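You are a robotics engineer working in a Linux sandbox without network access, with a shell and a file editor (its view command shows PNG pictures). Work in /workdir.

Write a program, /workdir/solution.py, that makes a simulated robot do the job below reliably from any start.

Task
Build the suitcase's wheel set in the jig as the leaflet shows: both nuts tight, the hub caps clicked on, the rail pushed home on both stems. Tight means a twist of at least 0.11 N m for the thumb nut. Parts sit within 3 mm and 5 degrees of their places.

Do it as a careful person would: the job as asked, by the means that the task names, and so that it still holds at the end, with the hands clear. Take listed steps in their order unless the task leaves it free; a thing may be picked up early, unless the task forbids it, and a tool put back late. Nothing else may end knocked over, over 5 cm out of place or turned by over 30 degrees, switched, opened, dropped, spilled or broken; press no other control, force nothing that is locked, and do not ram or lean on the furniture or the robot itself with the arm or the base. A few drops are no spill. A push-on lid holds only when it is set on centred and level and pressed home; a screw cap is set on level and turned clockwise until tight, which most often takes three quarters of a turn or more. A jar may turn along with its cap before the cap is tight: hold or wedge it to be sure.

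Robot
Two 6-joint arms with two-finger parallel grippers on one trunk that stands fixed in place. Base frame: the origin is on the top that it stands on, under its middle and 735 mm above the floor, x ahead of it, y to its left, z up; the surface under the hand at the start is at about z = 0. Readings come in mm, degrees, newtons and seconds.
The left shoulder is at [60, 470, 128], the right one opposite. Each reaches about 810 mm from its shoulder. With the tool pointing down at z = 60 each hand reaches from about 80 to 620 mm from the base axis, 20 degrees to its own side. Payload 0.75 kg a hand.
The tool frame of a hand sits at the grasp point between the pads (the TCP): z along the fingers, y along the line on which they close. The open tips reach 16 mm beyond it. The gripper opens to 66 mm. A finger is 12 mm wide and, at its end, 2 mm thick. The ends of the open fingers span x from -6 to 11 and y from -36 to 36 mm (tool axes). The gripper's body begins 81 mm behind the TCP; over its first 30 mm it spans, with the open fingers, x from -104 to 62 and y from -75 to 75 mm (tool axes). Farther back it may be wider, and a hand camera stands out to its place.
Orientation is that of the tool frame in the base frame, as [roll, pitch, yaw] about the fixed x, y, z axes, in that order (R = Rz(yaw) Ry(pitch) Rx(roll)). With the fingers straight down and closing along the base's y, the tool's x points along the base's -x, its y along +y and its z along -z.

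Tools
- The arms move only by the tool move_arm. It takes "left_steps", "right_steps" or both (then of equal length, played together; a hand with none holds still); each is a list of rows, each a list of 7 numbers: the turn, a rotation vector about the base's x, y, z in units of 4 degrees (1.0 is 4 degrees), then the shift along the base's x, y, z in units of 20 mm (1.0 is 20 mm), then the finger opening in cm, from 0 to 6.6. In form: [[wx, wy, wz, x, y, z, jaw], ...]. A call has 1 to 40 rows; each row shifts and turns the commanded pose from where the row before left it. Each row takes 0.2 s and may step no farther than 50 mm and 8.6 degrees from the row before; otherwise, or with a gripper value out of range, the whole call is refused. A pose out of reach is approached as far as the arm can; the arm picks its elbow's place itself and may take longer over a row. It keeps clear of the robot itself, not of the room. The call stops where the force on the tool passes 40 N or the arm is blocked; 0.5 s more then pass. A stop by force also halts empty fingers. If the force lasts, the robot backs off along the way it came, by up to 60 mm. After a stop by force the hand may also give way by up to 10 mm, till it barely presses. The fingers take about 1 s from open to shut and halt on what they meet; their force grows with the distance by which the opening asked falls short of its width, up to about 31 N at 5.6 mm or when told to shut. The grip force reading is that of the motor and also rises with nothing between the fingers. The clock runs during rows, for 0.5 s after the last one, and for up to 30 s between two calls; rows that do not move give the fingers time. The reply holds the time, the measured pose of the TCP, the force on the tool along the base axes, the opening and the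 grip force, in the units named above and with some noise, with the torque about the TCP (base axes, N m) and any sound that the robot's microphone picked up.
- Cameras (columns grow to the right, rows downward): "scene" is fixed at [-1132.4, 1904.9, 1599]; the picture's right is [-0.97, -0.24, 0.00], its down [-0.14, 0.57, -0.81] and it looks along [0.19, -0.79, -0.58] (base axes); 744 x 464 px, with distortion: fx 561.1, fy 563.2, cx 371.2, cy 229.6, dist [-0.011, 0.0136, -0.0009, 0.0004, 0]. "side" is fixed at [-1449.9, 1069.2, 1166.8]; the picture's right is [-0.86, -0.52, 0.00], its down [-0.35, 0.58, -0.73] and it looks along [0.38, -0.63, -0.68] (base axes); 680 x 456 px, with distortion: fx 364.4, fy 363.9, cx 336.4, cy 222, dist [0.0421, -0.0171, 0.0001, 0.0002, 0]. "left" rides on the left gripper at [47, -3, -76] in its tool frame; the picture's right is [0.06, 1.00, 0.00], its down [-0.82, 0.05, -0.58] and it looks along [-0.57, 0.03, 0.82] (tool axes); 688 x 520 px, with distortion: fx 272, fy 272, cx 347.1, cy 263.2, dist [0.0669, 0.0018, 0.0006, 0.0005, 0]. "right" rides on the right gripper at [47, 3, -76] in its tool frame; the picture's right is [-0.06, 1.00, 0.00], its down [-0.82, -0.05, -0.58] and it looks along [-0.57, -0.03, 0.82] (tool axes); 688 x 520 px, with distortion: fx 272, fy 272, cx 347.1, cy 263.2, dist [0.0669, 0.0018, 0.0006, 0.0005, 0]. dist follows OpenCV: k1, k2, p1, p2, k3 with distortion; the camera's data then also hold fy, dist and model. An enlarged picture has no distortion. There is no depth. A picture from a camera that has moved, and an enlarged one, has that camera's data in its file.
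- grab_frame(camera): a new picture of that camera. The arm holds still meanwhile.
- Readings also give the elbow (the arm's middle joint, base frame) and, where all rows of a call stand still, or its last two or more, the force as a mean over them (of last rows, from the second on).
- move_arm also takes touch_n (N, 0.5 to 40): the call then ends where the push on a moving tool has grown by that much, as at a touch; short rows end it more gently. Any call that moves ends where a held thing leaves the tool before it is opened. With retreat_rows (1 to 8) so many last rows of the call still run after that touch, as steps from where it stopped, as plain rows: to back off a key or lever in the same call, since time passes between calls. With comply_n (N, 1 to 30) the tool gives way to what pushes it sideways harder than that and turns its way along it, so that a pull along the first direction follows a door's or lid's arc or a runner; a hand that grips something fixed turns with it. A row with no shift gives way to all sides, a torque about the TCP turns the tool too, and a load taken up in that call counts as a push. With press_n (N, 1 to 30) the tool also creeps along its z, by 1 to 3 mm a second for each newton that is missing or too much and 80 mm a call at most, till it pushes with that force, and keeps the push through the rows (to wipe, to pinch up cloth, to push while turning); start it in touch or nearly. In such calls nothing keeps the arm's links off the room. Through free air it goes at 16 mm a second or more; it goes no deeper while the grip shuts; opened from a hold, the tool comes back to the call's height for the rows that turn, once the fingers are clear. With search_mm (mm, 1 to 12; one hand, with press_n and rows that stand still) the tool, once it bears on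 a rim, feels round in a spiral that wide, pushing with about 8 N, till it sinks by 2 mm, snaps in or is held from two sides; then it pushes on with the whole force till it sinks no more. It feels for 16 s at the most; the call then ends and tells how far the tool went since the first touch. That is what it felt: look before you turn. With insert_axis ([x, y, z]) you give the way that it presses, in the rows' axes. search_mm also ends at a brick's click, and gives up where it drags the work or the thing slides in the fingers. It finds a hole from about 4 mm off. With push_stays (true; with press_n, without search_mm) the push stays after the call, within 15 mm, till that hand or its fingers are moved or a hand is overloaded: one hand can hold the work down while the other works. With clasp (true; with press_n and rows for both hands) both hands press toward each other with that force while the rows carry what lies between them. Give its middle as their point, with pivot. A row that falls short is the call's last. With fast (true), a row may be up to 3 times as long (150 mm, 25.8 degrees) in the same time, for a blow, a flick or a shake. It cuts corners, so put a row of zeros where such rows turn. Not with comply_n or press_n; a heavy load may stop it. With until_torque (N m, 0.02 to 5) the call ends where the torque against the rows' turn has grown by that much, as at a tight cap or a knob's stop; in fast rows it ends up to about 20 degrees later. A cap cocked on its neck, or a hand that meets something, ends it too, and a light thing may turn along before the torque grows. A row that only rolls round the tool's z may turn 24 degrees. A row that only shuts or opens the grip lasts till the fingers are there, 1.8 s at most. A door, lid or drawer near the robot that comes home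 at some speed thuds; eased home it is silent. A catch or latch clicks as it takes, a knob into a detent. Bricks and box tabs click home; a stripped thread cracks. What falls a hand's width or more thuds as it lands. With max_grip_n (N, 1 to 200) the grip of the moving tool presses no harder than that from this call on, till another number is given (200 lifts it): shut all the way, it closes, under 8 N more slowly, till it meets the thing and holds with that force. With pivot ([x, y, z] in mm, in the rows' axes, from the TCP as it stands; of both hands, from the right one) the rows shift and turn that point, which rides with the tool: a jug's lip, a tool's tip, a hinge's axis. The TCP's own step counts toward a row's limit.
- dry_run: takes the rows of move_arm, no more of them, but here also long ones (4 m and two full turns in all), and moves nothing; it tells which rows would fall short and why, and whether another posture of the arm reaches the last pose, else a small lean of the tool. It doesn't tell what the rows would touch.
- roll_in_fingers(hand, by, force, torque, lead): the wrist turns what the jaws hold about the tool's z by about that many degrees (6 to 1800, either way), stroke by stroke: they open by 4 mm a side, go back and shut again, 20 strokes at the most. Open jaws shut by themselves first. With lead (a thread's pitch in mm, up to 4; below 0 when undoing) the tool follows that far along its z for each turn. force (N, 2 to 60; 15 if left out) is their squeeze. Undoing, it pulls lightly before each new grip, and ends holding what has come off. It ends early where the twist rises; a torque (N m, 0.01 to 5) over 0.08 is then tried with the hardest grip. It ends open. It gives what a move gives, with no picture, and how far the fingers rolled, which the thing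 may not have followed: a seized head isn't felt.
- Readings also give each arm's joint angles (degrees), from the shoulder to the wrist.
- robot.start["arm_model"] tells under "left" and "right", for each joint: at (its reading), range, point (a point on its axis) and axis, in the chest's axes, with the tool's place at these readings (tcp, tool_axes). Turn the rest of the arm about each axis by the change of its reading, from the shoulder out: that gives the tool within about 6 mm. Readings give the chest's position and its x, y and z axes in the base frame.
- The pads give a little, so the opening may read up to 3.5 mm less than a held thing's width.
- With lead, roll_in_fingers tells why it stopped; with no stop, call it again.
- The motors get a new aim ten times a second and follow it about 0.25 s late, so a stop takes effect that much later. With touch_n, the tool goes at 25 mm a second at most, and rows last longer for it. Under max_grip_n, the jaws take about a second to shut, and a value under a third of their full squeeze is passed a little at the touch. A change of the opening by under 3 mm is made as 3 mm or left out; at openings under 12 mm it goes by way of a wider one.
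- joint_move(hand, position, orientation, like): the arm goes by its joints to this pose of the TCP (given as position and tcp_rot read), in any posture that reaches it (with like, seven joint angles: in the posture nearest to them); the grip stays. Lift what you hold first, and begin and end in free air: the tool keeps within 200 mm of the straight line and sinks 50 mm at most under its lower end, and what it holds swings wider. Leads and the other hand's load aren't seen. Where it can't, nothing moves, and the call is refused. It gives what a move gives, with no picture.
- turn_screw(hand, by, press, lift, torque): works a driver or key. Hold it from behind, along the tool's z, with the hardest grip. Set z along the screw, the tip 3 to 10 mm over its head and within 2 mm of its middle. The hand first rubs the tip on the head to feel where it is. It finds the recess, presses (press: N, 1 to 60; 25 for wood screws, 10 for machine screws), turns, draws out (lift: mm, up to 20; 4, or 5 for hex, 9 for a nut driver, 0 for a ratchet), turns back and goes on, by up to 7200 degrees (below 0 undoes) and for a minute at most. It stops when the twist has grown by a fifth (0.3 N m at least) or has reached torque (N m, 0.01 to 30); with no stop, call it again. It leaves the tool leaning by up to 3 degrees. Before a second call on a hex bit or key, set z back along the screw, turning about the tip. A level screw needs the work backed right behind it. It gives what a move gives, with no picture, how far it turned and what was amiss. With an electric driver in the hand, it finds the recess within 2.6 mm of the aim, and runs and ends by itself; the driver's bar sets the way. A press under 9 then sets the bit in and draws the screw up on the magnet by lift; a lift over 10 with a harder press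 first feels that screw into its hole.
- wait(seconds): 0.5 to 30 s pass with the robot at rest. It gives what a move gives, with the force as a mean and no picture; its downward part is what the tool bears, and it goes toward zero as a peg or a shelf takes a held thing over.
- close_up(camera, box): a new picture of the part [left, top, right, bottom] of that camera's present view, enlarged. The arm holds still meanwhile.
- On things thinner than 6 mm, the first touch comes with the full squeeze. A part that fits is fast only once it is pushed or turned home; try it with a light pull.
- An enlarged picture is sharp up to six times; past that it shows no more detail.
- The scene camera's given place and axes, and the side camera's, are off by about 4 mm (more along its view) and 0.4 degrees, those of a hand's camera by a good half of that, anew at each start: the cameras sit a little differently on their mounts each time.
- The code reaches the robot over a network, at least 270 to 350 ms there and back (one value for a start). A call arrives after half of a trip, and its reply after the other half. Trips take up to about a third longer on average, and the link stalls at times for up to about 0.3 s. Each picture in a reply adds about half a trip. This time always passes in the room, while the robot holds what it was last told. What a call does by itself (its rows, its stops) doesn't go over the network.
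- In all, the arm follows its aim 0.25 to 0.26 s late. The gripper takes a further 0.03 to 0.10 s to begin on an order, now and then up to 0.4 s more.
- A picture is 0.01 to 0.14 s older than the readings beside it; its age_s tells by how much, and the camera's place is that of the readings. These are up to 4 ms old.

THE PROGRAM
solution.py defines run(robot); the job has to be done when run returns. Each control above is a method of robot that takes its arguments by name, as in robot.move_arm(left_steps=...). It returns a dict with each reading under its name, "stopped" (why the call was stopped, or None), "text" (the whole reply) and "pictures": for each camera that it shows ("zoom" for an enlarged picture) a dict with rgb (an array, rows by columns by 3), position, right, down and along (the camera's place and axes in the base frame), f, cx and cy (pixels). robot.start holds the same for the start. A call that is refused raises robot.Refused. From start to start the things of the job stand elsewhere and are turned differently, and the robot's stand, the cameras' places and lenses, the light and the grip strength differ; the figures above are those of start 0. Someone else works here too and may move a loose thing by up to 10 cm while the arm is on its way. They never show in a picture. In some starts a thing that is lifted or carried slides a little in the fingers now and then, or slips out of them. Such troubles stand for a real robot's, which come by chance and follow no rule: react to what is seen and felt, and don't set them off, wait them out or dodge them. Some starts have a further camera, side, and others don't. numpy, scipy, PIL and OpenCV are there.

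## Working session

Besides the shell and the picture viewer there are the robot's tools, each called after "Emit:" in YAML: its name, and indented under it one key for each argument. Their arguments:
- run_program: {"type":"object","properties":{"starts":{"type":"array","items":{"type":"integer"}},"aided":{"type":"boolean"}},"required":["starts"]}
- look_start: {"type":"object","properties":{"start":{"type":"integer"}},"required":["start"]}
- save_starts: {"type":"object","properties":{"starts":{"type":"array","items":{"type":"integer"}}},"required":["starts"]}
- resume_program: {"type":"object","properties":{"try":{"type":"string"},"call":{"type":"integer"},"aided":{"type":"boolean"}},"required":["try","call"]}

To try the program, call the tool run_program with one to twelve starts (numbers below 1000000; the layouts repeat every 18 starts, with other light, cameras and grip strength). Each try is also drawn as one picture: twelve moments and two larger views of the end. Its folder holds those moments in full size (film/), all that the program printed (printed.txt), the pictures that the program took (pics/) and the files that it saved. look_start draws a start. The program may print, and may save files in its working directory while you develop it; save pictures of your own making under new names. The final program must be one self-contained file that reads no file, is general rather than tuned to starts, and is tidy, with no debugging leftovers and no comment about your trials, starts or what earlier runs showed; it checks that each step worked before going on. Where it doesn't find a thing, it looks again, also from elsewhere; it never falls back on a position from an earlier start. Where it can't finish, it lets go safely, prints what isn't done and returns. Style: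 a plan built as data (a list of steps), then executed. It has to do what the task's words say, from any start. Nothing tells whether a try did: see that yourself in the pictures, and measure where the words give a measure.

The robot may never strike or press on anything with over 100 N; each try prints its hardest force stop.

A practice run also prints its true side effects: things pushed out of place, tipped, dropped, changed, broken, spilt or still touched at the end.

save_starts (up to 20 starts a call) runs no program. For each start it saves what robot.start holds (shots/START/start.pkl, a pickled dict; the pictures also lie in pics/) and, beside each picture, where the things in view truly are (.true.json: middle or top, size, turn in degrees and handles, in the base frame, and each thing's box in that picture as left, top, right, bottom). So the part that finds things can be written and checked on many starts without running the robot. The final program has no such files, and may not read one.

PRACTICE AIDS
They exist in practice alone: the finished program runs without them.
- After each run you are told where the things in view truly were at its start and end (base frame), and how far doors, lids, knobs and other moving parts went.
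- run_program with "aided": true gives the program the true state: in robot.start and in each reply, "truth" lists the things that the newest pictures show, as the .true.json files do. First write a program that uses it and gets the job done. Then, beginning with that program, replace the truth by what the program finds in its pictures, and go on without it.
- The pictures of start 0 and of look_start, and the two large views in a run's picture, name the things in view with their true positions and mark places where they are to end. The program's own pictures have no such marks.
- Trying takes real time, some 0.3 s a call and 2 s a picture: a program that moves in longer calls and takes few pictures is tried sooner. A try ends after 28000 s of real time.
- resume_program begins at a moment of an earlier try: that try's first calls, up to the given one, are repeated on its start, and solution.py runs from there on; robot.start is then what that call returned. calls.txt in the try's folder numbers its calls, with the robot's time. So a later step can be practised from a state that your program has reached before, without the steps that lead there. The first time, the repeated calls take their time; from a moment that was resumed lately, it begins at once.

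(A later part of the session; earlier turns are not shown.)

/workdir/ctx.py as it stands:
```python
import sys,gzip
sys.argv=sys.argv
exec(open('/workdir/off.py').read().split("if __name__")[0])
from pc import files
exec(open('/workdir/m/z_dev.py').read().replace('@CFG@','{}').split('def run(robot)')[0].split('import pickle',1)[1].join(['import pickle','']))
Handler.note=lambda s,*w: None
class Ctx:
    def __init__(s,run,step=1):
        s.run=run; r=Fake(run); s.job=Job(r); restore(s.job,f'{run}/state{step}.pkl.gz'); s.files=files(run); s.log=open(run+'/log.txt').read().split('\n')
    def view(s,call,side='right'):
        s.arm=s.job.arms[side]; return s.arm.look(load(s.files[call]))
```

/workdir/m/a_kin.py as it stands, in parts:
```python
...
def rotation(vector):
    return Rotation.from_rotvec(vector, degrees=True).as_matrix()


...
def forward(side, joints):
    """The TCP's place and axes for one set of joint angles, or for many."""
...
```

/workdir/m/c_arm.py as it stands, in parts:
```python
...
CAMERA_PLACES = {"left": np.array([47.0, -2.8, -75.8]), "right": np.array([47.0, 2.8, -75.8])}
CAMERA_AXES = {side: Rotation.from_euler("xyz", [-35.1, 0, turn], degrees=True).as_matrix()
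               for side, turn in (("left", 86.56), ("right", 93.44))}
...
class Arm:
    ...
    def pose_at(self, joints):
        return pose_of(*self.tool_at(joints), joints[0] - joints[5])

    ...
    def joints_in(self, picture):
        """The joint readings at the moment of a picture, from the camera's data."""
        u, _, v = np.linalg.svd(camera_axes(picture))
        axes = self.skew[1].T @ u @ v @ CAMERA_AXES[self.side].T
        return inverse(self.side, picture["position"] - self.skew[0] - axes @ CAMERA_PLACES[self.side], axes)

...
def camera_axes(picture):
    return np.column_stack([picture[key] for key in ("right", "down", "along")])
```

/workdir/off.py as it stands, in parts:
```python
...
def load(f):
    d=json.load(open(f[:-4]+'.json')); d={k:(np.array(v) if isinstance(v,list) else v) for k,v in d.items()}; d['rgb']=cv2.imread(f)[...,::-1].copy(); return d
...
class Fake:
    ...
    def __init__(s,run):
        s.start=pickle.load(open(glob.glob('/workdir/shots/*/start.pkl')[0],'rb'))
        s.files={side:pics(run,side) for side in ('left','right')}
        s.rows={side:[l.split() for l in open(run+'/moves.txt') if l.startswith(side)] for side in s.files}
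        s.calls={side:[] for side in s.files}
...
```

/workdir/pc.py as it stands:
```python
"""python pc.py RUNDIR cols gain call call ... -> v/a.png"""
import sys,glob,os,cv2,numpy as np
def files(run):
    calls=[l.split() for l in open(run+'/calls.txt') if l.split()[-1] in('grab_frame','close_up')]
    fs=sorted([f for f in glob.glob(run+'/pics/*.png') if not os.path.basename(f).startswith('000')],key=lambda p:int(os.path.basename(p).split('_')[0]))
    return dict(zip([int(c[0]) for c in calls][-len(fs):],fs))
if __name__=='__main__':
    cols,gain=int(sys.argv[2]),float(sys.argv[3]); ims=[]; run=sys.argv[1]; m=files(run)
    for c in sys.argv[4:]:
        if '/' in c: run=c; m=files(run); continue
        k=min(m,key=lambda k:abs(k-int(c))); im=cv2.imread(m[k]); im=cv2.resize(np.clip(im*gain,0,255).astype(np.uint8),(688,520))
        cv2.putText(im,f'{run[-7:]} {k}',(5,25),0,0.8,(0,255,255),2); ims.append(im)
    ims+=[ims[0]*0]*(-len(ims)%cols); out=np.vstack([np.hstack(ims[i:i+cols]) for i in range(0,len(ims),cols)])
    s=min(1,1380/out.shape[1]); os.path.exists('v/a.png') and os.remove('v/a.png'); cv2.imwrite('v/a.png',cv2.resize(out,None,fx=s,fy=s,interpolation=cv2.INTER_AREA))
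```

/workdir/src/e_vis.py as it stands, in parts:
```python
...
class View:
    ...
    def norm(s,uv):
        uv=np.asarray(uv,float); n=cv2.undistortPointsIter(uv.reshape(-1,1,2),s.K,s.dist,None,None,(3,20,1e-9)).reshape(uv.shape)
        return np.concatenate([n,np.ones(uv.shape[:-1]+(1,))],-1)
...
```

```bash
cd /workdir && awk '/^== 15/,/^== 17/' runs/033_start20/log.txt | cut -c1-200 | head -70; for s in 22 26 23; do grep -E "engaged|dipped|stirred" runs/033_start$s/log.txt | awk '{printf "%s | ", $0} END {print ""}' | cut -c1-2200; echo; done
```

```text
== 15 thumb nut 1 (call 753, t 1313, cpu 51)
  #754 dry_run: every row is in reach
754 grasp nut right 0.00 [70.81 0. 0. ]
758 sight nut [ 130.8 -266.18 0. ] 0.15 -0.11 1.00
762 at grasp [-0.53 -0.36 -0.15 0.05 0.15 -0.12]
763 gap 23.90 [-0.72 -0.67 -0.55 0.15 0.17 -0.03]
    truth nut[128,-266,5]z[0.0,9.0]t0
764 measure nut z 0.00 ([-0.12 0.39 0. ] 0.00 -0.21 0.92 20.37)
    truth bearing[375,-245,53]z[46.0,59.0]t0 wheel[375,-245,26]z[20.0,32.0]t0 washer[375,-245,61]z[59.0,63.0]t0 bearing[375,-245,27]z[20.0,33.0]t0 wheel[375,-245,52]z[46.0,58.0]t0 leg[342,-251,40]z[33
767 measure nut z 96.42 ([-0.24 0.04 0. ] 0.00 -0.21 0.77 16.43)
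771 engaged [0.11 0.8 0.59]
772 dipped [ 0.01 -0.2 -3.33]
773 sunk 70.00 excess 0.67 off [ 0.72 -0.36 0.12 -0.04 0. ] [3. 2. 9.]
781 stroke [ -0.19 0.05 -1.4 -308.77 -0.04 -0.15] 24.70 0.04
786 stroke [ -0.48 -0.35 -1.08 -309.26 -0.07 -0.24] 24.70 0.01
791 stroke [ -0.69 0.15 -0.18 -309.56 0.11 -0.33] 23.90 0.00
796 stroke [ -0.78 -0.24 0.54 -310.46 0.04 -0.52] 24.50 0.04
805 stroke [ 0.72 -0.38 -0.12 -309.68 0.02 0.16] 24.70 0.03
  #810 move_arm: stopped in row 37 (right hand): the torque grew by the amount asked; the commanded pose is now the measured one
810 stroke [ 0.51 0.03 0.79 -306.87 0.09 0. ] 24.10 -0.02
813 creep [0.1 0.25 0.24]
    truth bearing[375,-244,53]z[46.0,59.0]t0 wheel[375,-244,26]z[20.0,32.0]t0 washer[375,-244,61]z[59.0,63.0]t0 bearing[375,-244,27]z[20.0,33.0]t0 wheel[375,-244,52]z[46.0,58.0]t0 leg[342,-250,40]z[33
818 measure nut z 63.50 ([ 0.23 -0.39 0. ] -0.00 -0.16 0.79 24.28)
    truth bearing[375,-244,53]z[46.0,59.0]t0 wheel[375,-244,26]z[20.0,32.0]t0 washer[375,-244,61]z[59.0,63.0]t0 bearing[375,-244,27]z[20.0,33.0]t0 wheel[375,-244,52]z[46.0,58.0]t0 leg[342,-250,40]z[33
820 measure nut z 63.50 ([ 0.46 -0.26 0. ] 0.00 -0.18 0.83 26.44)
820 inspect nut [ 0.45 -0.21 0.54] 0.00
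== 16 thumb nut 2 (call 821, t 1521, cpu 51)
821 grasp nut right 0.00 [20.57 0. 0. ]
825 sight nut [ 463.51 -318.6 0. ] 0.10 -0.09 1.00
828 at grasp [-0.56 -0.43 -0.29 0.08 -0.12 -0.28]
829 gap 23.90 [-1.16 -0.45 -1.81 0.08 -0.23 -0. ]
    truth
830 measure nut z 0.00 ([0.03 0.37 0. ] 0.00 -0.25 0.88 22.33)
    truth bearing[375,-93,27]z[20.0,33.0]t0 wheel[376,-94,26]z[20.0,32.0]t0 leg[343,-100,40]z[33.0,46.0]t0 wheel[376,-94,52]z[46.0,58.0]t0 bearing[375,-94,53]z[46.0,59.0]t0 washer[375,-93,61]z[59.0,63
834 measure nut z 95.81 ([0.25 0.25 0. ] -0.00 -0.32 0.83 22.06)
843 engaged [ 1.78 0.34 -0.21]
844 dipped [ 1.47 0.35 -2.61]
845 sunk 70.00 excess 1.29 off [ 0.29 0.63 0.11 -0.03 -0.15] [0. 1. 7.]
853 stroke [ -1.07 -1.55 -1.73 -309.7 -0.16 0.39] 24.10 0.03
865 stroke [ 1.68 1.17 0.17 -310.01 0.23 0.3 ] 24.70 0.07
877 stroke [ -1.8 -0.36 -3.46 -310.11 -0.27 0.73] 24.70 0.00
887 stroke [ 0.1 0.17 -0.52 -310.11 -0.07 0.27] 24.10 0.08
894 stroke [ -0.3 -0.24 -1.83 -310.4 -0.04 0.37] 24.70 0.03
  #903 move_arm: stopped in row 37 (right hand): the torque grew by the amount asked; the commanded pose is now the measured one
903 stroke [ -1.48 -1.04 -1.23 -306.51 -0.45 0.42] 24.70 -0.01
907 creep [0.14 0.18 0.09 0.11]
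  #928 move_arm: stopped in row 3 (right hand): the torque grew by the amount asked; the commanded pose is now the measured one
928 stroke [ 0.1 -0.05 -2.23 -4.78 -0.83 -0.72] 24.10 -0.01
933 creep [0.05 0.04 0.16 0.26 0.23]
    truth bearing[375,-94,27]z[20.0,33.0]t0 wheel[376,-94,26]z[20.0,32.0]t0 leg[342,-100,40]z[33.0,46.0]t0 wheel[375,-94,52]z[46.0,58.0]t0 bearing[375,-94,53]z[46.0,59.0]t0 washer[375,-94,61]z[59.0,63
938 measure nut z 63.50 ([-0.09 -0.82 0. ] 0.00 -0.05 0.71 26.33)
    truth bearing[375,-94,27]z[20.0,33.0]t0 wheel[376,-94,26]z[20.0,32.0]t0 leg[342,-100,40]z[33.0,46.0]t0 wheel[375,-94,52]z[46.0,58.0]t0 bearing[375,-94,53]z[46.0,59.0]t0 washer[375,-94,61]z[59.0,63
940 measure nut z 63.50 ([-0.16 -0.86 0. ] 0.00 -0.28 0.83 32.49)
940 inspect nut [-0.17 -0.84 -0.16] 0.00
== 17 hub cap 1 (call 941, t 1810, cpu 52)
106 engaged [ 0.15 -0.15 0.96] | 107 dipped [-0.53 -0.08 -0.95] | 108 stirred [-0.46 -0.1 -1.31] | 140 engaged [-0.16 0.39 -0.47] | 141 dipped [-0.43 -0. -1.8 ] | 142 stirred [-0.09 -0.12 -5.73] | 180 engaged [-0.77 0.91 1.03] | 181 dipped [-0.88 0.48 -1.01] | 182 stirred [-0.22 1.17 -1.22] | 190 engaged [-1.09 0.13 1.22] | 191 dipped [-1.39 -0.51 -1.81] | 192 stirred [-1.07 -0.56 -2.43] | 234 engaged [-0.1 0.39 0.29] | 235 dipped [-0.89 -0.3 -5.12] | 275 engaged [-0.16 0.27 0.15] | 276 dipped [-0.85 0.05 -1.54] | 277 stirred [ 0.13 0.18 -2.17] | 318 engaged [-0.44 -0.61 -0.72] | 319 dipped [-0.93 -1.3 -6.3 ] | 370 engaged [ 0.32 0.36 -0.02] | 371 dipped [-0.43 -0.28 -4.4 ] | 426 engaged [-0.82 -0.18 -1.26] | 427 dipped [-1.61 -0.82 -6.29] | 479 engaged [-0.02 0.49 -0.88] | 480 dipped [-0.14 0.45 -0.9 ] | 481 stirred [ 0.14 1.38 -2.29] | 525 engaged [-0.38 -1.47 -0.05] | 526 dipped [-1.37 -2.03 -5.83] | 590 engaged [-0.7 0.91 1. ] | 591 dipped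 [-1. 0.21 -1.82] | 592 stirred [-1.94 -0.11 -3.36] | 630 engaged [-1. -1.6 -0.07] | 631 dipped [-1.47 -1.85 -4.73] | 655 engaged [ 0.3 -0.31 -0.16] | 656 dipped [-0.06 -0.87 -5.96] | 683 engaged [0.63 1.2 2.08] | 684 dipped [ 0.27 0.85 -3.07] | 711 engaged [ 1.13 0.07 -0.6 ] | 712 dipped [ 0.83 -0.1 -3.04] | 797 engaged [-0.27 1.15 0.88] | 798 dipped [-0.54 0.42 -2.66] | 875 engaged [-0.06 -0.68 1.05] | 876 dipped [-0.75 0.18 -0.88] | 877 stirred [-1.16 -0.48 -5.45] | 906 engaged [0.63 1.3 0.95] | 907 dipped [0.5 1.07 0.64] | 908 stirred [ 0.23 0.86 -1.81] | 917 engaged [0.2 1.05 1.01] | 918 dipped [ 0.31 1.23 -1.39] | 919 stirred [-0.62 1.17 -3.92] | 

107 engaged [0.69 0.84 0.13] | 108 dipped [ 0.34 0.7 -1.18] | 109 stirred [-0.11 -0.01 -5.49] | 141 engaged [0.37 0.28 0.71] | 142 dipped [-0.38 0.11 -0.59] | 143 stirred [-0.24 0.06 -1.1 ] | 182 engaged [-0.69 -1.59 0.46] | 183 dipped [-0.51 -1.83 -0.44] | 184 stirred [-0.9 -2.79 -1.63] | 191 engaged [-0.34 -0.37 -0.65] | 192 dipped [-0.45 -0.61 -2.05] | 244 engaged [-0.13 -0.23 -0.87] | 245 dipped [-0.9 -0.8 -4.67] | 279 engaged [ 0.4 -0.24 -0.62] | 280 dipped [ 0.3 -0.34 -0.92] | 281 stirred [ 0.63 0.1 -1.93] | 289 engaged [ 0.26 -0.59 -0.48] | 290 dipped [ 0.13 -0.66 -2.48] | 325 engaged [0.26 0.76 0.46] | 326 dipped [-0.24 1.27 -2.44] | 370 engaged [-0.04 0.55 1.61] | 371 dipped [-1.19 0.01 -4.09] | 423 engaged [-0.25 -0.09 0.82] | 424 dipped [-0.48 -0.81 -3.46] | 453 engaged [0.88 0.55 6.15] | 454 dipped [0.91 0.55 6.14] | 464 engaged [ 0.34 -0.26 6.06] | 465 dipped [ 0.59 -0.21 5.97] | 478 engaged [0.03 0.58 0.23] | 479 dipped [-0.26 0.09 -4.56] | 513 engaged [-0.87 -0.67 0.51] | 514 dipped [-1.57 -0.79 -2.27] | 554 engaged [-0.11 0.4 0.63] | 555 dipped [-0.57 -0.01 -3.88] | 630 engaged [-0.32 0.77 -0.6 ] | 631 dipped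 [-0.41 0.77 -1.4 ] | 632 stirred [-1.56 0.39 -1.9 ] | 643 engaged [ 0.94 -1.17 -0.08] | 644 dipped [ 0.73 -1. -1.98] | 645 stirred [ 1.02 -0.94 -2.48] | 682 engaged [-1.49 0.08 0.22] | 683 dipped [-1.38 -0.71 -4.29] | 709 engaged [-0.1 -0.56 -0.69] | 710 dipped [-0.71 -0.64 -5.1 ] | 740 engaged [ 0.59 0.24 -0.79] | 741 dipped [ 0.15 0.7 -4.19] | 782 engaged [ 0.3 -0.84 0.43] | 783 dipped [-0.21 -0.39 -3.06] | 857 engaged [0.59 0.29 0.11] | 858 dipped [-0.27 -0.92 -2.69] | 934 engaged [-0.56 -1.25 0.42] | 935 dipped [-0.87 -0.21 -0.37] | 936 stirred [-1.14 -0.64 -5.46] | 970 engaged [0.92 0.67 0.67] | 971 dipped [1.12 0.73 0.16] | 972 stirred [ 1.86 0.88 -1.14] | 980 engaged [0.22 0.84 0.06] | 981 dipped [-0.18 0.82 -2.53] | 

105 engaged [ 0.33 -0.04 0.82] | 106 dipped [ 0.33 -0.7 -0.11] | 107 stirred [ 0.29 -0.77 -0.12] | 139 engaged [ 0.48 -0.1 -0.1 ] | 140 dipped [-0.07 -1.07 -4.46] | 172 engaged [-0.51 0.63 0.02] | 173 dipped [-0.51 0.39 -0.69] | 174 stirred [-0.65 0.62 -1.3 ] | 180 engaged [ 0.17 -0.11 0.05] | 181 dipped [ 0.36 -0.3 -1.15] | 182 stirred [ 0.38 -0.17 -1.67] | 190 engaged [-0.35 0.14 0.46] | 191 dipped [-0.37 -0.16 -1.37] | 192 stirred [-0.43 -0.03 -1.98] | 198 engaged [ 0.11 0.95 -0.15] | 199 dipped [-0.2 -0.08 -2.19] | 237 engaged [-0.39 0.5 0.4 ] | 238 dipped [-1.1 -0.27 -5.48] | 277 engaged [0.81 2.52 1.3 ] | 278 dipped [ 0.99 2.26 -1.12] | 279 stirred [ 1.06 1.94 -3.24] | 321 engaged [-0.42 0.02 1.21] | 322 dipped [-0.89 -1.31 -4.77] | 356 engaged [0.05 0.22 1.58] | 357 dipped [0.13 0.27 1.58] | 365 engaged [0.01 0.39 2.03] | 366 dipped [0.08 0.4 2.03] | 374 engaged [-0.24 -0.62 0.33] | 375 dipped [-1.09 -0.92 -4.82] | 402 engaged [-0.59 0.47 -1.67] | 403 dipped [-0.96 0.3 -5.01] | 463 engaged [ 0.13 -0.94 1.52] | 464 dipped [ 0.23 -0.94 1.52] |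 471 engaged [0.64 0.24 1.7 ] | 472 dipped [0.66 0.26 1.7 ] | 479 engaged [ 0.54 -0.83 2.14] | 480 dipped [ 0.64 -0.83 2.14] | 491 engaged [0.99 0.09 2.26] | 492 dipped [1.09 0.19 2.26] | 498 engaged [-0.89 0.39 2.6 ] | 499 dipped [-0.89 0.5 2.6 ] | 508 engaged [-0.91 0.57 2.93] | 509 dipped [-0.91 0.57 2.93] | 535 engaged [ 0.91 -0.64 1.38] | 536 dipped [ 1.01 -0.54 1.38] | 542 engaged [0.18 0.19 1.8 ] | 543 dipped [0.3 0.32 1.8 ] | 552 engaged [-0.14 -0.4 1.93] | 553 dipped [-0.24 -0.4 1.93] | 560 engaged [ 0.4 -0.97 2.58] | 561 dipped [ 0.49 -0.75 2.58] | 568 engaged [-0.3 0.98 2.95] | 569 dipped [-0.27 1.07 2.96] | 576 engaged [0.19 0.42 3.44] | 577 dipped [0.21 0.51 3.44] | 605 engaged [ 1.67 -0.45 1.5 ] | 606 dipped [ 1.78 -0.38 1.5 ] | 614 engaged [-1.13 -0.16 2.37] | 615 dipped [-2.07 -1.14 -2.58] | 641 engaged [-0.38 0.13 5.48] | 642 dipped [-0.27 0.11 5.58] | 649 engaged [-0.27 0.01 0.05] | 650 dipped [-0.42 -0.69 -2.58] | 680 engaged [ 0.69 -0.39 -1.18] | 681 dipped [ 0.57 -0.76 -1.3 ] | 682 stirred [ 0.51 -0.98 -2.42] | 713 engaged [-0.13 -0.79 -1.29] | 714 dipped [-0.59 -1.72 -6.07] | 780 engaged [-0.19 -0
```

```bash
cd /workdir && cat off.py | head -40; cat > t2.py <<'EOF'
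from ctx import *
for run in sys.argv[1:]:
    c=Ctx(run); arm=c.job.arms['right']
    mv={int(l.split()[1]):np.array(l.split()[2:],float) for l in open(run+'/moves.txt') if l.startswith('right')}
    print(run,'skew',arm.skew[0],Rotation.from_matrix(arm.skew[1]).as_rotvec(degrees=True))
    out=[]
    for k,f in c.files.items():
        if k-1 in mv and k>100:
            p=json.load(open(f.replace('.png','.json'))) if os.path.exists(f.replace('.png','.json')) else None
            p=load(f); q=arm.joints_in(p); q0=mv[k-1][6:12]
            a,b=arm.pose_at(q),arm.pose_at(q0)
            if np.linalg.norm((a-b)[:3])<20: out.append([k,*b[:4],*(a-b)])
    out=np.array(out)
    for o in out[np.argsort(-np.linalg.norm(out[:,5:8],axis=1))[:10]]: print(o.round(1))
    print(np.median(abs(out[:,5:]),0))
EOF
python t2.py runs/033_start23 runs/033_start20
```

```text
"""offline survey replay from a run folder: python off.py runs/DIR"""
import sys, glob, json, os, resource, time, pickle, re
src=''.join(open(f'/workdir/m/{f}.py').read() for f in ('a_kin','b_vis','c_arm','d_world','e_job','f_build'))
exec(compile(src,'sol','exec'))
cv2.setNumThreads(1)
np.set_printoptions(precision=2,suppress=True,linewidth=200)
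def load(f):
    d=json.load(open(f[:-4]+'.json')); d={k:(np.array(v) if isinstance(v,list) else v) for k,v in d.items()}; d['rgb']=cv2.imread(f)[...,::-1].copy(); return d
def pics(run,side):
    return sorted([f for f in glob.glob(f'{run}/pics/*_{side}.png') if not os.path.basename(f).startswith('000')],key=lambda p:int(os.path.basename(p).split('_')[0]))
class Fake:
    Refused=KeyError
    def __init__(s,run):
        s.start=pickle.load(open(glob.glob('/workdir/shots/*/start.pkl')[0],'rb'))
        s.files={side:pics(run,side) for side in ('left','right')}
        s.rows={side:[l.split() for l in open(run+'/moves.txt') if l.startswith(side)] for side in s.files}
        s.calls={side:[] for side in s.files}
def offline(run):
    r=Fake(run); job=Job(r)
    Handler.note=lambda s,*w: print(*w)
    grabs={'left':None,'right':None}
    state={'i':{'left':0,'right':0}}
    # the reading at each picture: the last move before the picture's call
    ns={side:sorted({int(x[1]) for x in r.rows[side]}) for side in r.files}
    def travel(arm,pose):
        p=load(r.files[arm.side][state['i'][arm.side]]); state['i'][arm.side]+=1; state['p']=p
        u,_,v=np.linalg.svd(camera_axes(p)); ax=u@v@CAMERA_AXES[arm.side].T
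        q=inverse(arm.side,p['position']-ax@CAMERA_PLACES[arm.side],ax)
        Q=np.array([x[8:14] for x in r.rows[arm.side][:200]],float); k=np.abs(Q-q).sum(1).argmin()
        arm.joints=Q[k]; arm.reading=forward(arm.side,Q[k])
    job.travel=travel; Arm.restart=lambda s,p:None; Arm.picture=lambda s:state['p']
    job.survey(); return job
if __name__=='__main__':
    print('base',resource.getrusage(0).ru_maxrss//1024)
    offline(sys.argv[1]); print('MB',resource.getrusage(0).ru_maxrss//1024,'cpu',time.process_time())
runs/033_start23 skew [-2.08 -0.97 -2.05] [-0.06  0.02  0.13]
[540.  375.6 -88.6 105.6 195.3   2.7   1.3  -0.3   0.    0.    0. ]
[547.  375.2 -88.7 105.4 195.    2.7   1.   -0.4   0.   -0.   -0. ]
[457.  374.4 -89.  111.3 196.1   2.5   1.   -0.9   0.   -0.    0. ]
[468.  375.2 -87.7 113.6 196.3   2.6   1.1  -0.2  -0.1  -0.   -0. ]
[ 905.   378.3 -238.8  112.8  191.3    2.5    0.7   -0.8    0.     0.    -0. ]
[ 915.   376.6 -237.3  110.8  191.2    2.5    1.    -0.3    0.     0.1   -0. ]
[ 383.   386.  -237.   104.3  195.7    2.4    1.1   -0.7    0.     0.    -0. ]
[601.  373.8 -88.8 111.8 195.6   2.3   1.1  -0.6  -0.    0.    0. ]
[ 941.   378.8 -239.2  108.5  191.5    2.4    0.8   -0.8   -0.    -0.     0. ]
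[532.  375.3 -90.4 108.5 195.5   2.3   1.2  -0.6  -0.   -0.    0. ]
[0.68 0.74 0.43 0.03 0.03 0.02]
runs/033_start20 skew [-0.33  0.86 -1.19] [-0.08  0.11  0.03]
[668.  256.1  13.7  89.9  68.    0.5   0.6   1.    0.    0.1  -0. ]
[678.  374.5 -93.  113.3   0.6   0.   -0.1  -0.8  -0.   -0.1   0.1]
[ 825.   464.  -318.1   88.6   20.5   -0.1   -0.1   -0.8   -0.    -0.     0.1]
[ 446.   371.9 -245.5  110.6   15.     0.3    0.3    0.6    0.     0.    -0.1]
[651.  261.4  14.4  49.5  67.3   0.1   0.2   0.6  -0.    0.1  -0.1]
[737.  374.9 -93.9 108.3   0.7  -0.2   0.1  -0.5  -0.1  -0.   -0. ]
[752.  364.6 -90.6 104.7   0.6  -0.5   0.1   0.    0.    0.   -0. ]
[308.  271.4  41.8  47.4  67.3   0.2   0.1   0.5   0.    0.   -0.1]
[171.  377.6 -90.5  63.2  30.9  -0.3   0.2  -0.4   0.   -0.    0. ]
[ 955.   217.7 -480.5   86.4   16.2   -0.3    0.4   -0.2    0.    -0.    -0. ]
[0.1  0.1  0.14 0.02 0.03 0.03]
```

```bash
cd /workdir && cat > t3.py <<'EOF'
from ctx import *
for run in sys.argv[1:]:
  c=Ctx(run)
  for side in ('right','left'):
    mv={int(l.split()[1]):np.array(l.split()[2:],float) for l in open(run+'/moves.txt') if l.startswith(side)}
    A=[];B=[];Rs=[];Cs=[]
    for k,f in c.files.items():
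        if k-1 in mv and k<100:
            p={a:np.array(b) if isinstance(b,list) else b for a,b in json.load(open(f[:-4]+'.json')).items()}
            pt,ax=forward(side,mv[k-1][6:12])
            A.append(np.hstack([np.eye(3),ax])); B.append(p['position']-pt); Rs.append(ax); Cs.append(camera_axes(p))
    A=np.array(A);B=np.array(B)
    x=np.linalg.lstsq(A.reshape(-1,6),B.ravel(),rcond=None)[0]; res=B-A@x
    def rr(v): return np.array([Rotation.from_matrix(C@(rotation(v[:3])@R@rotation(v[3:])@CAMERA_AXES[side]).T).as_rotvec(degrees=True) for C,R in zip(Cs,Rs)]).ravel()
    r=least_squares(rr,np.zeros(6),loss='soft_l1',f_scale=0.05)
    print(run[-7:],side,len(A),'base',x[:3],'tool',x[3:]-CAMERA_PLACES[side],'res',np.median(abs(res),0),'rot',r.x,np.median(abs(r.fun)).round(3),'errs',c.job.arms[side].errors[6:11])
EOF
python t3.py runs/033_start*; cat runs/033_start23/pics/000_right.json | head -c 900
```

```text
start19 right 23 base [ 0.68 -0.41 -0.79] tool [ 0.02 -0.04  0.28] res [0.09 0.14 0.14] rot [ 0.06 -0.01  0.    0.01 -0.01 -0.03] 0.027 errs [ 0.29  3.56 -0.39 -0.37 -0.08]
start19 left 13 base [-0.23 -0.25  0.22] tool [0.01 0.04 0.16] res [0.12 0.09 0.12] rot [ 0.07 -0.03 -0.02  0.    0.   -0.02] 0.016 errs [ 2.62  0.46 -3.27 -0.04 -0.16]
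start20 right 24 base [-0.35  0.88 -1.1 ] tool [0.06 0.02 0.17] res [0.11 0.06 0.15] rot [-0.08  0.12  0.07  0.    0.    0.04] 0.016 errs [-2.22  3.29  1.48  0.29 -0.1 ]
start20 left 13 base [0.33 0.14 0.46] tool [-0.02 -0.    0.41] res [0.12 0.05 0.17] rot [-0.05  0.11 -0.02  0.02 -0.02 -0.  ] 0.01 errs [-4.19  1.74  4.97 -0.17 -0.2 ]
start21 right 24 base [ 0.98  0.3  -1.09] tool [ 0.09 -0.04  0.18] res [0.07 0.09 0.13] rot [-0.07 -0.01  0.03 -0.01 -0.01 -0.  ] 0.024 errs [-2.42 -1.46  2.25 -0.12  0.06]
start21 left 13 base [-0.04 -0.38  0.14] tool [ 0.12  0.01 -0.  ] res [0.08 0.13 0.12] rot [-0.04 -0.    0.09  0.01 -0.01  0.1 ] 0.026 errs [-1.66  1.25  1.45 -0.17  0.18]
start22 right 24 base [ 1.  -0.6 -1.3] tool [ 0.03 -0.02  0.06] res [0.08 0.08 0.11] rot [-0.02  0.06  0.   -0.01  0.01 -0.  ] 0.018 errs [-2.69  0.66  0.98  0.11  0.  ]
start22 left 13 base [-0.29 -0.18  0.24] tool [-0.04 -0.08  0.1 ] res [0.09 0.1  0.1 ] rot [-0.    0.07  0.06  0.01  0.01  0.07] 0.021 errs [-1.5   0.   -0.32  0.36 -0.16]
start23 right 24 base [-1.27 -0.29 -1.38] tool [1.55 0.07 1.16] res [0.15 0.1  0.12] rot [-0.07  0.03  0.14 -0.01 -0.    0.01] 0.028 errs [-3.74 -0.19 -2.46  0.01 -0.11]
start23 left 13 base [-0.07  0.4   0.23] tool [-0.09  0.07  0.12] res [0.09 0.12 0.1 ] rot [-0.05  0.03  0.11  0.01  0.02 -0.  ] 0.023 errs [-1.06 -2.85  2.56 -0.23  0.01]
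start24 right 24 base [-0.99 -0.36 -1.26] tool [ 0.11 -0.08 -0.02] res [0.14 0.1  0.09] rot [-0.07 -0.05 -0.06  0.01 -0.   -0.02] 0.024 errs [ 0.92  0.13 -0.09 -0.11 -0.32]
start24 left 13 base [-0.15  0.37  0.14] tool [-0.15  0.05 -0.01] res [0.08 0.13 0.18] rot [-0.08 -0.06 -0.06 -0.    0.01  0.01] 0.016 errs [-0.87 -1.19 -0.61 -0.08 -0.13]
start25 right 23 base [ 1.03  0.27 -1.22] tool [0.07 0.03 0.04] res [0.1  0.12 0.06] rot [-0.01  0.12 -0.    0.02  0.01 -0.04] 0.022 errs [ 0.66 -0.46 -1.51  0.11 -0.05]
start25 left 13 base [ 0.1  -0.46  0.29] tool [0.02 0.   0.15] res [0.11 0.14 0.15] rot [-0.03  0.11  0.02 -0.   -0.01 -0.  ] 0.019 errs [-1.72 -3.46 -0.64 -0.24 -0.21]
start26 right 24 base [-0.99 -0.95 -1.5 ] tool [ 0.01 -0.01 -0.  ] res [0.09 0.13 0.15] rot [ 0.02 -0.08  0.04  0.01  0.01  0.01] 0.022 errs [ 1.6   3.91 -1.85  0.26  0.17]
start26 left 13 base [-0.28  0.42  0.18] tool [ 0.01 -0.03 -0.04] res [0.11 0.1  0.16] rot [ 0.01 -0.08 -0.    0.02  0.01 -0.02] 0.015 errs [-1.3  -0.08  0.04  0.05  0.15]
start27 right 24 base [ 0.96  0.76 -1.55] tool [ 0.05  0.04 -0.02] res [0.11 0.15 0.09] rot [-0.01 -0.06  0.07 -0.01 -0.   -0.  ] 0.023 errs [-0.89  0.75  0.39 -0.02 -0.03]
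start27 left 13 base [ 0.07 -0.43 -0.09] tool [ 0.01  0.   -0.19] res [0.14 0.07 0.1 ] rot [-0.   -0.05  0.05  0.    0.    0.01] 0.03 errs [-0.22 -0.32 -2.09 -0.21 -0.08]
start28 right 23 base [-0.13  0.8  -1.01] tool [0.04 0.01 0.05] res [0.11 0.12 0.15] rot [-0.06  0.09  0.05  0.    0.    0.01] 0.018 errs [ 0.19  2.55  1.46 -0.03  0.05]
start28 left 13 base [0.3  0.08 0.12] tool [ 0.01 -0.1   0.04] res [0.1  0.12 0.08] rot [-0.05  0.1   0.06  0.01 -0.02  0.05] 0.023 errs [1.56 0.49 0.36 0.11 0.1 ]
{"position": [322.8, -388.0, 352.6], "right": [0.0572, 0.9983, -0.0049], "down": [0.8224, -0.0444, 0.5672], "along": [0.566, -0.0364, -0.8236], "f": 272.0, "cx": 347.1, "cy": 263.2, "fy": 272.0, "dist": [0.0669, 0.0018, 0.0006, 0.0005, 0], "model": "radial", "age_s": 0.033}
```

```bash
cd /workdir && for s in 19 21 28; do echo "--- $s"; n=$(grep -n SETBACK runs/033_start$s/log.txt | grep -i -E "bearing|wheel" | head -1 | cut -d: -f1); sed -n "$((n-26)),$((n+4))p" runs/033_start$s/log.txt | grep -v dry_run | cut -c1-190; done
```

```text
--- 19
--- 21
150 sunk 12.00 excess -0.40 off [-0.95 0.63 -0.21 0.11 0.56] [ 0. 0. 16.]
    truth axle[375,-94,43]z[12.0,74.0]t0
155 measure axle z 12.00 ([0.09 0.09 0. ] -0.00 0.08 0.88 10.45)
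    truth axle[375,-94,43]z[12.0,74.0]t0
157 measure axle z 12.00 ([ 0.14 -0.02 0. ] -0.00 0.12 1.00 13.38)
157 inspect axle [ 0.17 0.02 -0.25] -0.00
== 3 lower bearing 1 (call 158, t 308, cpu 46)
159 grasp wheel right 0.00 [83.59 0. 0. ]
159 grasp bearing right 0.00 [67.61 0. 0. ]
163 sight bearing [ 182.44 -171.95 0. ] 0.36 0.01 1.00
168 at grasp [ 0.82 0.68 -0.63 0.6 0.23 -0.59]
169 gap 20.80 [ 0.48 0.9 -0.83 0.72 0.3 -0.39]
    truth bearing[187,-170,7]z[0.0,13.0]t0
170 measure bearing z 0.00 ([-0.45 -0.16 0. ] -0.00 -0.10 1.00 21.38)
171 grasp wheel right 0.00 [83.59 0. 0. ]
175 sight wheel [120.88 70.58 0. ] 2.49 0.29 1.00
    truth bearing[123,71,39]z[32.0,45.0]t0 wheel[122,72,6]z[0.0,12.0]t0
178 measure bearing z 32.02 ([ 0.29 -0.21 0. ] -0.00 -0.13 1.00 17.80)
183 engaged [ 0.12 0.53 -0.33]
184 dipped [ 0.2 -0.01 -1.61]
185 stirred [ 0.25 0.6 -3.61]
187 sunk 6.00 excess -0.05 off [ 0.29 0.53 -0.01 0.3 -0.23] [-1. -6. 13.]
    truth bearing[104,72,13]z[6.0,19.0]t0 wheel[104,72,6]z[0.0,12.0]t0
191 measure wheel z 0.00 ([ 0.83 -0.22 0. ] 0.00 0.07 0.35 1.17)
191 SETBACK the bearing is not in the wheel
195 grasp wheel right 0.00 [83.49 0. 0. ]
196 grasp bearing right 0.00 [83.56 0. 0. ]
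--- 28sed: invalid option -- '2'
Usage: sed [OPTION]... {script-only-if-no-other-script} [input-file]...

  -n, --quiet, --silent
                 suppress automatic printing of pattern space
      --debug
                 annotate program execution
  -e script, --expression=script
                 add the script to the commands to be executed
  -f script-file, --file=script-file
                 add the contents of script-file to the commands to be executed
  --follow-symlinks
                 follow symlinks when processing in place
  -i[SUFFIX], --in-place[=SUFFIX]
                 edit files in place (makes backup if SUFFIX supplied)
  -l N, --line-length=N
                 specify the desired line-wrap length for the 'l' command
  --posix
                 disable all GNU extensions.
  -E, -r, --regexp-extended
                 use extended regular expressions in the script
                 (for portability use POSIX -E).
  -s, --separate
                 consider files as separate rather than as a single,
                 continuous long stream.
      --sandbox
                 operate in sandbox mode (disable e/r/w commands).
  -u, --unbuffered
                 load minimal amounts of data from the input files and flush
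                 the output buffers more often
  -z, --null-data
                 separate lines by NUL characters
      --help     display this help and exit
      --version  output version information and exit

If no -e, --expression, -f, or --file option is given, then the first
non-option argument is taken as the sed script to interpret.  All
remaining arguments are names of input files; if no input files are
specified, then the standard input is read.

GNU sed home page: <https://www.gnu.org/software/sed/>.
General help using GNU software: <https://www.gnu.org/gethelp/>.
sed: invalid option -- '2'
Usage: sed [OPTION]... {script-only-if-no-other-script} [input-file]...

  -n, --quiet, --silent
                 suppress automatic printing of pattern space
      --debug
                 annotate program execution
  -e script, --expression=script
                 add the script to the commands to be executed
  -f script-file, --file=script-file
                 add the contents of script-file to the commands to be executed
  --follow-symlinks
                 follow symlinks when processing in place
  -i[SUFFIX], --in-place[=SUFFIX]
                 edit files in place (makes backup if SUFFIX supplied)
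  -l N, --line-length=N
                 specify the desired line-wrap length for the 'l' command
  --posix
                 disable all GNU extensions.
  -E, -r, --regexp-extended
                 use extended regular expressions in the script
                 (for portability use POSIX -E).
  -s, --separate
                 consider files as separate rather than as a single,
                 continuous long stream.
      --sandbox
                 operate in sandbox mode (disable e/r/w commands).
  -u, --unbuffered
                 load minimal amounts of data from the input files and flush
                 the output buffers more often
  -z, --null-data
                 separate lines by NUL characters
      --help     display this help and exit
      --version  output version information and exit

If no -e, --expression, -f, or --file option is given, then the first
non-option argument is taken as the sed script to interpret.  All
remaining arguments are names of input files; if no input files are
specified, then the standard input is read.

GNU sed home page: <https://www.gnu.org/software/sed/>.
General help using GNU software: <https://www.gnu.org/gethelp/>.
```

```bash
cd /workdir && for s in 19 28; do echo "--- $s"; grep -n -E "SETBACK|FAILED|Error|Impasse" runs/033_start$s/log.txt | cut -c1-150| head; done; echo; tail -32 runs/033_start28/log.txt | grep -v dry_run | cut -c1-170; grep -n "sunk 6.00" -A2 runs/033_start19/log.txt | cut -c1-150
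```

```text
--- 19
172:374 SETBACK the leg is not down on its seat
230:500 SETBACK the leg does not go in
240:524 SETBACK the right arm stopped short: stopped in row 8 (right hand): the held thing left the tool; the commanded pose is now the measured one
349:FAILED Traceback (most recent call last):
359:    raise Impasse(f"a {thing.kind.name} cannot be found")
360:<run_path>.Impasse: a wheel cannot be found
--- 28
67:FAILED Traceback (most recent call last):
77:    raise Impasse(f"a {thing.kind.name} cannot be found")
78:<run_path>.Impasse: a wheel cannot be found

153 grasp wheel right 0.00 [90.96 0. 0. ]
154 grasp bearing right 0.00 [102.34 0. 0. ]
158 sight bearing [ 23.13 -302.8 0. ] 0.33 -0.01 1.00
161 at grasp [-0.55 0.01 -0.52 -0.12 0.21 0.08]
162 gap 20.40 [-0.47 -0.78 -1.72 -0.01 -0.19 0.01]
    truth bearing[21,-303,7]z[0.0,13.0]t0
163 measure bearing z 0.00 ([-0.38 0.23 0. ] -0.00 -0.04 1.00 14.17)
164 grasp wheel right 0.00 [90.96 0. 0. ]
168 sight wheel [ 54.8 -179.51 0. ] 0.37 0.29 1.00
    truth wheel[51,-179,6]z[0.0,12.0]t0 bearing[49,-179,39]z[32.0,46.0]t0
171 measure bearing z 32.07 ([-0.06 0.03 0. ] -0.00 -0.04 1.00 14.16)
173 engaged [ 1.61 -0.21 0.14]
174 dipped [ 1.66 -1.75 -3.67]
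176 sunk 6.00 excess 0.85 off [ 1.28 0.14 -0.09 0.11 -0.46] [-0. -4. 19.]
    truth wheel[45,-179,6]z[0.0,12.0]t0 bearing[45,-179,14]z[7.0,20.0]t0
180 measure wheel z 0.00 ([-0.77 0.01 0. ] 0.00 -0.36 0.27 1.94)
FAILED Traceback (most recent call last):
  File "solution.py", line 1601, in run
    job.attempt(action, arguments) if hasattr(job, 'attempt') else action(job, *arguments)
    ~~~~~~~~~~~^^^^^^^^^^^^^^^^^^^
  File "solution.py", line 1221, in attempt
    return action(self, *arguments)
  File "solution.py", line 1368, in press_bearing
    self.search(wheel)
    ~~~~~~~~~~~^^^^^^^
  File "solution.py", line 1001, in search
    raise Impasse(f"a {thing.kind.name} cannot be found")
<run_path>.Impasse: a wheel cannot be found

62:180 sunk 6.00 excess 0.28 off [ 0.97 -0.21 0.06 -0.05 -0.42] [-1. -5. 15.]
63-    truth bearing[130,-105,13]z[6.0,19.0]t0 wheel[130,-105,6]z[0.0,12.0]t0
64-184 measure wheel z 0.00 ([ 0.44 -0.2 0. ] 0.00 0.18 1.00 51.52)
--
116:273 sunk 6.00 excess 0.26 off [0.19 0.5 0.46 0.12 0.07] [-1. -6. 18.]
117-    truth wheel[126,-14,6]z[0.0,12.0]t0 bearing[126,-14,13]z[7.0,20.0]t0
118-277 measure wheel z 0.00 ([-0. -0.21 0. ] 0.00 0.22 1.00 48.41)
--
286:630 sunk 6.00 excess 0.24 off [-0.62 0.76 -0.02 -0.22 -0.12] [ -4. -12. 15.]
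287-    truth bearing[244,38,13]z[6.0,19.0]t0 wheel[244,38,6]z[0.0,12.0]t0
288-634 measure wheel z 0.00 ([-5.44 1.79 0. ] 0.00 0.10 1.00 48.66)
--
346:750 sunk 6.00 excess 2.73 off [ 0.5 -0.26 0.08 0.01 -0.11] [ -5. -10. 17.]
347-    truth bearing[254,10,15]z[9.0,22.0]t1 wheel[254,10,6]z[0.0,12.0]t0
348-754 measure wheel z 0.00 ([1.09 0.83 0. ] -0.00 0.06 0.27 1.16)
```

```bash
cd /workdir && for s in 22 26; do echo "--- $s"; n=$(grep -n "left the tool" runs/033_start$s/log.txt | head -1 | cut -d: -f1); sed -n "$((n-7)),$((n+12))p" runs/033_start$s/log.txt | grep -v dry_run | cut -c1-170; done; grep -c "" runs/033_start2{0,2,6}/log.txt; grep -h -E "heard|slid" runs/033_start*/log.txt | sed 's/#[0-9]*//' | cut -c1-100 | sort | uniq -c
```

```text
--- 22
728 stroke [ -0.78 0.29 -1.37 -309.5 -0.02 0.3 ] 24.60 0.08
733 stroke [ -0.88 0.28 -0.95 -309.7 0.12 0.13] 24.10 0.07
738 stroke [ -1.28 0.19 -0.24 -309.8 0.17 -0. ] 24.20 0.07
743 stroke [ -1.58 -0.02 0.17 -309.6 0.26 -0.05] 24.60 0.05
  #751 move_arm: stopped in row 37 (right hand): the torque grew by the amount asked; the commanded pose is now the measured one
751 stroke [ 1.41 0.89 -1.93 -307.59 0.05 -0.24] 23.20 0.00
756 creep [0.08 0.06 0.13 0.11 0.07]
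  #757 move_arm: stopped in row 1 (right hand): the held thing left the tool; the commanded pose is now the measured one
757 SETBACK the right arm stopped short: stopped in row 1 (right hand): the held thing left the tool; the commanded pose is now the measured one
  #767 move_arm: stopped in row 3 (right hand): the torque grew by the amount asked; the commanded pose is now the measured one
767 stroke [ 0.33 -0.33 -2.84 -9.98 -0. 0. ] 24.20 -0.02
771 creep [0.05 0.18 0.22 0.17]
    truth bearing[375,-244,53]z[46.0,59.0]t0 wheel[376,-244,52]z[46.0,58.0]t1 leg[343,-250,40]z[33.0,46.0]t0 bearing[375,-244,27]z[20.0,33.0]t0 wheel[376,-244,26]z[20.0,3
776 measure nut z 63.50 ([-0.66 0.13 0. ] -0.00 -0.07 0.56 21.79)
    truth bearing[375,-244,53]z[46.0,59.0]t0 wheel[376,-244,52]z[46.0,58.0]t1 leg[343,-250,40]z[33.0,46.0]t0 bearing[375,-244,27]z[20.0,33.0]t0 wheel[376,-244,26]z[20.0,3
778 measure nut z 63.50 ([-0.61 0.01 0. ] -0.00 -0.26 0.83 33.34)
778 inspect nut [-0.59 0.06 0.18] -0.00
== 16 thumb nut 2 (call 779, t 1471, cpu 52)
780 grasp nut right 0.15 [21.57 0. 0. ]
--- 26
213 grasp wheel right 0.00 [68.81 0. 0. ]
215 sight wheel [203.7 -98.95 0. ] 0.25 0.25 1.00
218 at grasp [-0.15 0.7 0.11 -0.04 0.31 0.05]
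219 gap 50.90 [-0.37 0.01 -0.99 -0.04 0.03 0.17]
    truth wheel[197,-98,6]z[0.0,12.0]t0 bearing[196,-98,7]z[0.0,13.0]t0
220 measure wheel z 0.00 ([-0.3 -0.39 0. ] -0.00 0.13 1.00 43.13)
  #223 move_arm: heard: thud
  #223 move_arm: stopped in row 10 (right hand): the held thing left the tool; the commanded pose is now the measured one
223 SETBACK the right arm stopped short: stopped in row 10 (right hand): the held thing left the tool; the commanded pose is now the measured one
226 grasp wheel right 0.15 [-7.65 0. 0. ]
228 sight wheel [ 303.65 -184.87 18. ] 47.28 0.20 1.00
228 grasp wheel right 0.00 [49.49 0. 0. ]
231 sight wheel [ 303.74 -184.81 18. ] 0.11 0.25 1.00
235 at grasp [-0.1 -0.2 -0.64 0.09 0.15 -0.4 ]
236 gap 50.60 [-0.71 -0.78 -1.34 0.09 0. -0.26]
    truth wheel[298,-182,24]z[18.0,30.0]t0 bearing[298,-182,25]z[18.0,31.0]t0
237 measure wheel z 18.00 ([-0.31 -0.22 0. ] 0.00 0.15 1.00 44.13)
    truth wheel[374,-244,101]z[94.0,107.0]t0 bearing[374,-244,101]z[95.0,108.0]t0
241 measure wheel z 94.82 ([-0.28 0.16 0. ] -0.00 0.09 1.00 45.64)
244 engaged [-0.13 -0.23 -0.87]
runs/033_start20/log.txt:478
runs/033_start22/log.txt:444
runs/033_start26/log.txt:483
      6    move_arm: heard: snap
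      1    move_arm: heard: thud
```

```bash
cd /workdir && sed -n 160,245p runs/033_start19/log.txt | grep -v dry_run | cut -c1-150
```

```text
    truth bearing[374,-244,27]z[20.0,33.0]t0 wheel[375,-244,26]z[20.0,32.0]t0 leg[342,-250,100]z[93.0,107.0]t0
360 measure leg z 93.67 ([-0.06 0.01 0. ] 0.06 -0.09 0.56 5.60)
363 engaged [ 0.95 -0.2 -0.84]
364 dipped [-0.3 -1.22 -6.63]
365 sunk 62.00 excess -0.19 off [-0.18 -0.26 0.01 -0.09 0.12] [0. 1. 3.]
366 sunk 48.00 excess -0.72 off [ 0.34 -0.23 -0.01 -0.01 0. ] [0. 1. 4.]
367 sunk 34.00 excess -0.69 off [ 0.52 0.03 -0.1 -0.22 0.25] [ 0. -0. 4.]
    truth wheel[376,-244,26]z[20.0,32.0]t0 leg[343,-250,40]z[33.0,46.0]t0
372 measure leg z 33.00 ([-1.79 -1.1 0. ] -1.15 -0.17 0.62 9.29)
    truth bearing[375,-244,27]z[20.0,33.0]t0 wheel[376,-244,26]z[20.0,32.0]t0 leg[343,-250,40]z[33.0,46.0]t0
374 measure leg z 33.00 ([ 1.15 -0.19 0. ] -0.47 0.15 0.94 6.92)
374 inspect leg [ 1.72 -0.49 8.15] -0.47
374 SETBACK the leg is not down on its seat
377 grasp leg right 0.03 [14.68 0. 0. ]
379 sight leg [ 378.84 -241.25 41.15] 1.83 -0.43 0.75
383 at grasp [-0.23 -0.74 -0.23 0.43 -0.22 -0.04]
384 gap 22.40 [-0.95 -0.92 -1.55 0.43 -0.37 0.13]
    truth wheel[376,-244,26]z[20.0,32.0]t0 leg[343,-251,40]z[33.0,46.0]t0
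385 measure leg z 41.15 ([-0.38 0.91 0. ] 0.31 -1.02 0.65 9.91)
    truth wheel[375,-245,26]z[20.0,32.0]t0 leg[343,-251,93]z[86.0,100.0]t1
387 measure leg z 94.20 ([0.52 0.09 0. ] 0.04 -0.95 0.63 13.29)
395 engaged [-0.64 -1.38 1.37]
396 dipped [-1.84 -1.41 -3.96]
397 sunk 62.00 excess 1.37 off [-0.11 -0.45 -0.08 -0.09 0.07] [0. 0. 4.]
398 sunk 48.00 excess 1.63 off [-0.31 -0.5 -0.09 -0.14 0.03] [ 1. -1. 4.]
399 sunk 34.00 excess 6.43 off [-0.21 0.14 -0.18 0.07 -0.14] [-3. 0. 19.]
    truth wheel[376,-244,26]z[20.0,32.0]t0 leg[343,-251,40]z[33.0,46.0]t0
405 measure leg z 33.00 ([0.74 0.06 0. ] -0.00 0.09 0.90 10.96)
    truth wheel[376,-244,26]z[20.0,32.0]t0
407 measure leg z 33.00 ([ 0.85 -0.03 0. ] 0.22 0.07 0.65 12.29)
407 inspect leg [ 0.85 0.02 -0.23] 0.22
== 8 leg 2 (call 408, t 728, cpu 49)
408 grasp leg left 0.50 [-42.29 0. 0. ]
414 sight leg [495.84 154.57 0. ] 0.30 0.05 0.98
421 at grasp [-0.97 2.04 -0.89 0.08 0.49 0.37]
422 gap 22.20 [-1.07 2.03 -1.08 0.07 0.42 0.44]
    truth washer[354,-432,20]z[18.0,22.0]t0
423 measure leg z 0.00 ([0.32 0.19 0. ] 0.78 0.05 0.63 7.32)
423 set down (180.00 -8.00 0.00) -2.81 [179.43 -5.74 17.14 -75.91 0.59 0.15]
433 grasp leg right 0.55 [104.85 0. 0. ]
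435 sight leg [179.95 -3.28 0. ] 3.94 -0.11 0.79
438 at grasp [ 0.12 -0.43 0.14 -0.16 0.14 -0.31]
439 gap 22.20 [-0.01 -1.2 -1.99 -0.06 -0.19 -0.18]
    truth leg[170,25,7]z[0.0,13.0]t0
440 measure leg z -0.00 ([-0.01 -1.32 0. ] -0.43 -0.09 0.56 3.15)
    truth wheel[375,-94,26]z[20.0,32.0]t0 leg[343,-101,100]z[93.0,107.0]t1 bearing[374,-94,27]z[20.0,33.0]t0
444 measure leg z 93.93 ([-2.5 -0.86 0. ] -0.69 -0.44 0.56 8.49)
447 engaged [-0.17 0.07 0.64]
448 dipped [-0.09 -0.03 0.55]
    truth wheel[375,-94,26]z[20.0,32.0]t0 leg[345,-101,101]z[94.0,107.0]t0 bearing[375,-94,27]z[20.0,33.0]t0
452 measure leg z 93.67 ([-0.06 0.2 0. ] 0.01 -0.42 0.56 8.69)
459 engaged [0.05 0.48 0.18]
460 dipped [0.15 0.47 0.18]
    truth wheel[375,-94,26]z[20.0,32.0]t0 leg[345,-101,100]z[93.0,107.0]t1 bearing[375,-94,27]z[20.0,33.0]t0
464 measure leg z 93.05 ([ 0.06 -0.01 0. ] 0.05 -0.37 0.56 9.22)
467 engaged [ 0.65 -0.47 1.19]
468 dipped [ 0.73 -0.2 0.08]
    truth wheel[375,-94,26]z[20.0,32.0]t0 leg[345,-100,103]z[96.0,109.0]t0 bearing[375,-94,27]z[20.0,33.0]t0
472 measure leg z 95.48 ([ 0.22 -0.14 0. ] 0.04 -0.40 0.54 8.48)
477 engaged [0.61 0.84 2.21]
478 dipped [ 0.55 0.38 -0. ]
    truth wheel[375,-94,26]z[20.0,32.0]t0 leg[346,-101,102]z[95.0,108.0]t0 bearing[375,-94,27]z[20.0,33.0]t0
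482 measure leg z 94.64 ([0.24 0.09 0. ] 0.07 -0.41 0.54 8.28)
488 engaged [0.35 2.36 1. ]
489 dipped [0.53 2.03 0.29]
    truth wheel[375,-94,26]z[20.0,32.0]t0 leg[344,-99,101]z[94.0,107.0]t0 bearing[375,-94,27]z[20.0,33.0]t0
493 measure leg z 93.35 ([-0.16 -0.01 0. ] -0.14 -0.36 0.56 8.23)
497 engaged [0.58 0.44 0.33]
498 dipped [0.51 0.37 0.02]
500 SETBACK the leg does not go in
501 set down (192.00 -92.00 0.00) -3.37 [191.13 -95.34 16.68 70.75 -0.21 0.07]
512 grasp leg right 0.00 [69.64 0. 0. ]
514 sight leg [192.57 -93.02 0. ] 1.92 -0.11 0.77
521 at grasp [ 1.16 0.02 0.82 -0.12 0.35 -0.15]
522 gap 22.40 [ 0.74 -0.17 -0.09 -0.12 0.16 -0.08]
    truth leg[201,-67,7]z[0.0,13.0]t0
523 measure leg z 0.00 ([-0.38 -1.42 0. ] 1.23 -0.09 0.63 4.47)
  #524 move_arm: stopped in row 8 (right hand): the held thing left the tool; the commanded pose is now the measured one
524 SETBACK the right arm stopped short: stopped in row 8 (right hand): the held thing left the tool; the commanded pose is now the measured one
528 grasp leg right 0.00 [70.7 0. 0. ]
550 sight leg [ 66.85 -150.02 0. ] 137.86 -0.20 0.81
551 grasp leg right 3.47 [86.58 0. 0. ]
```

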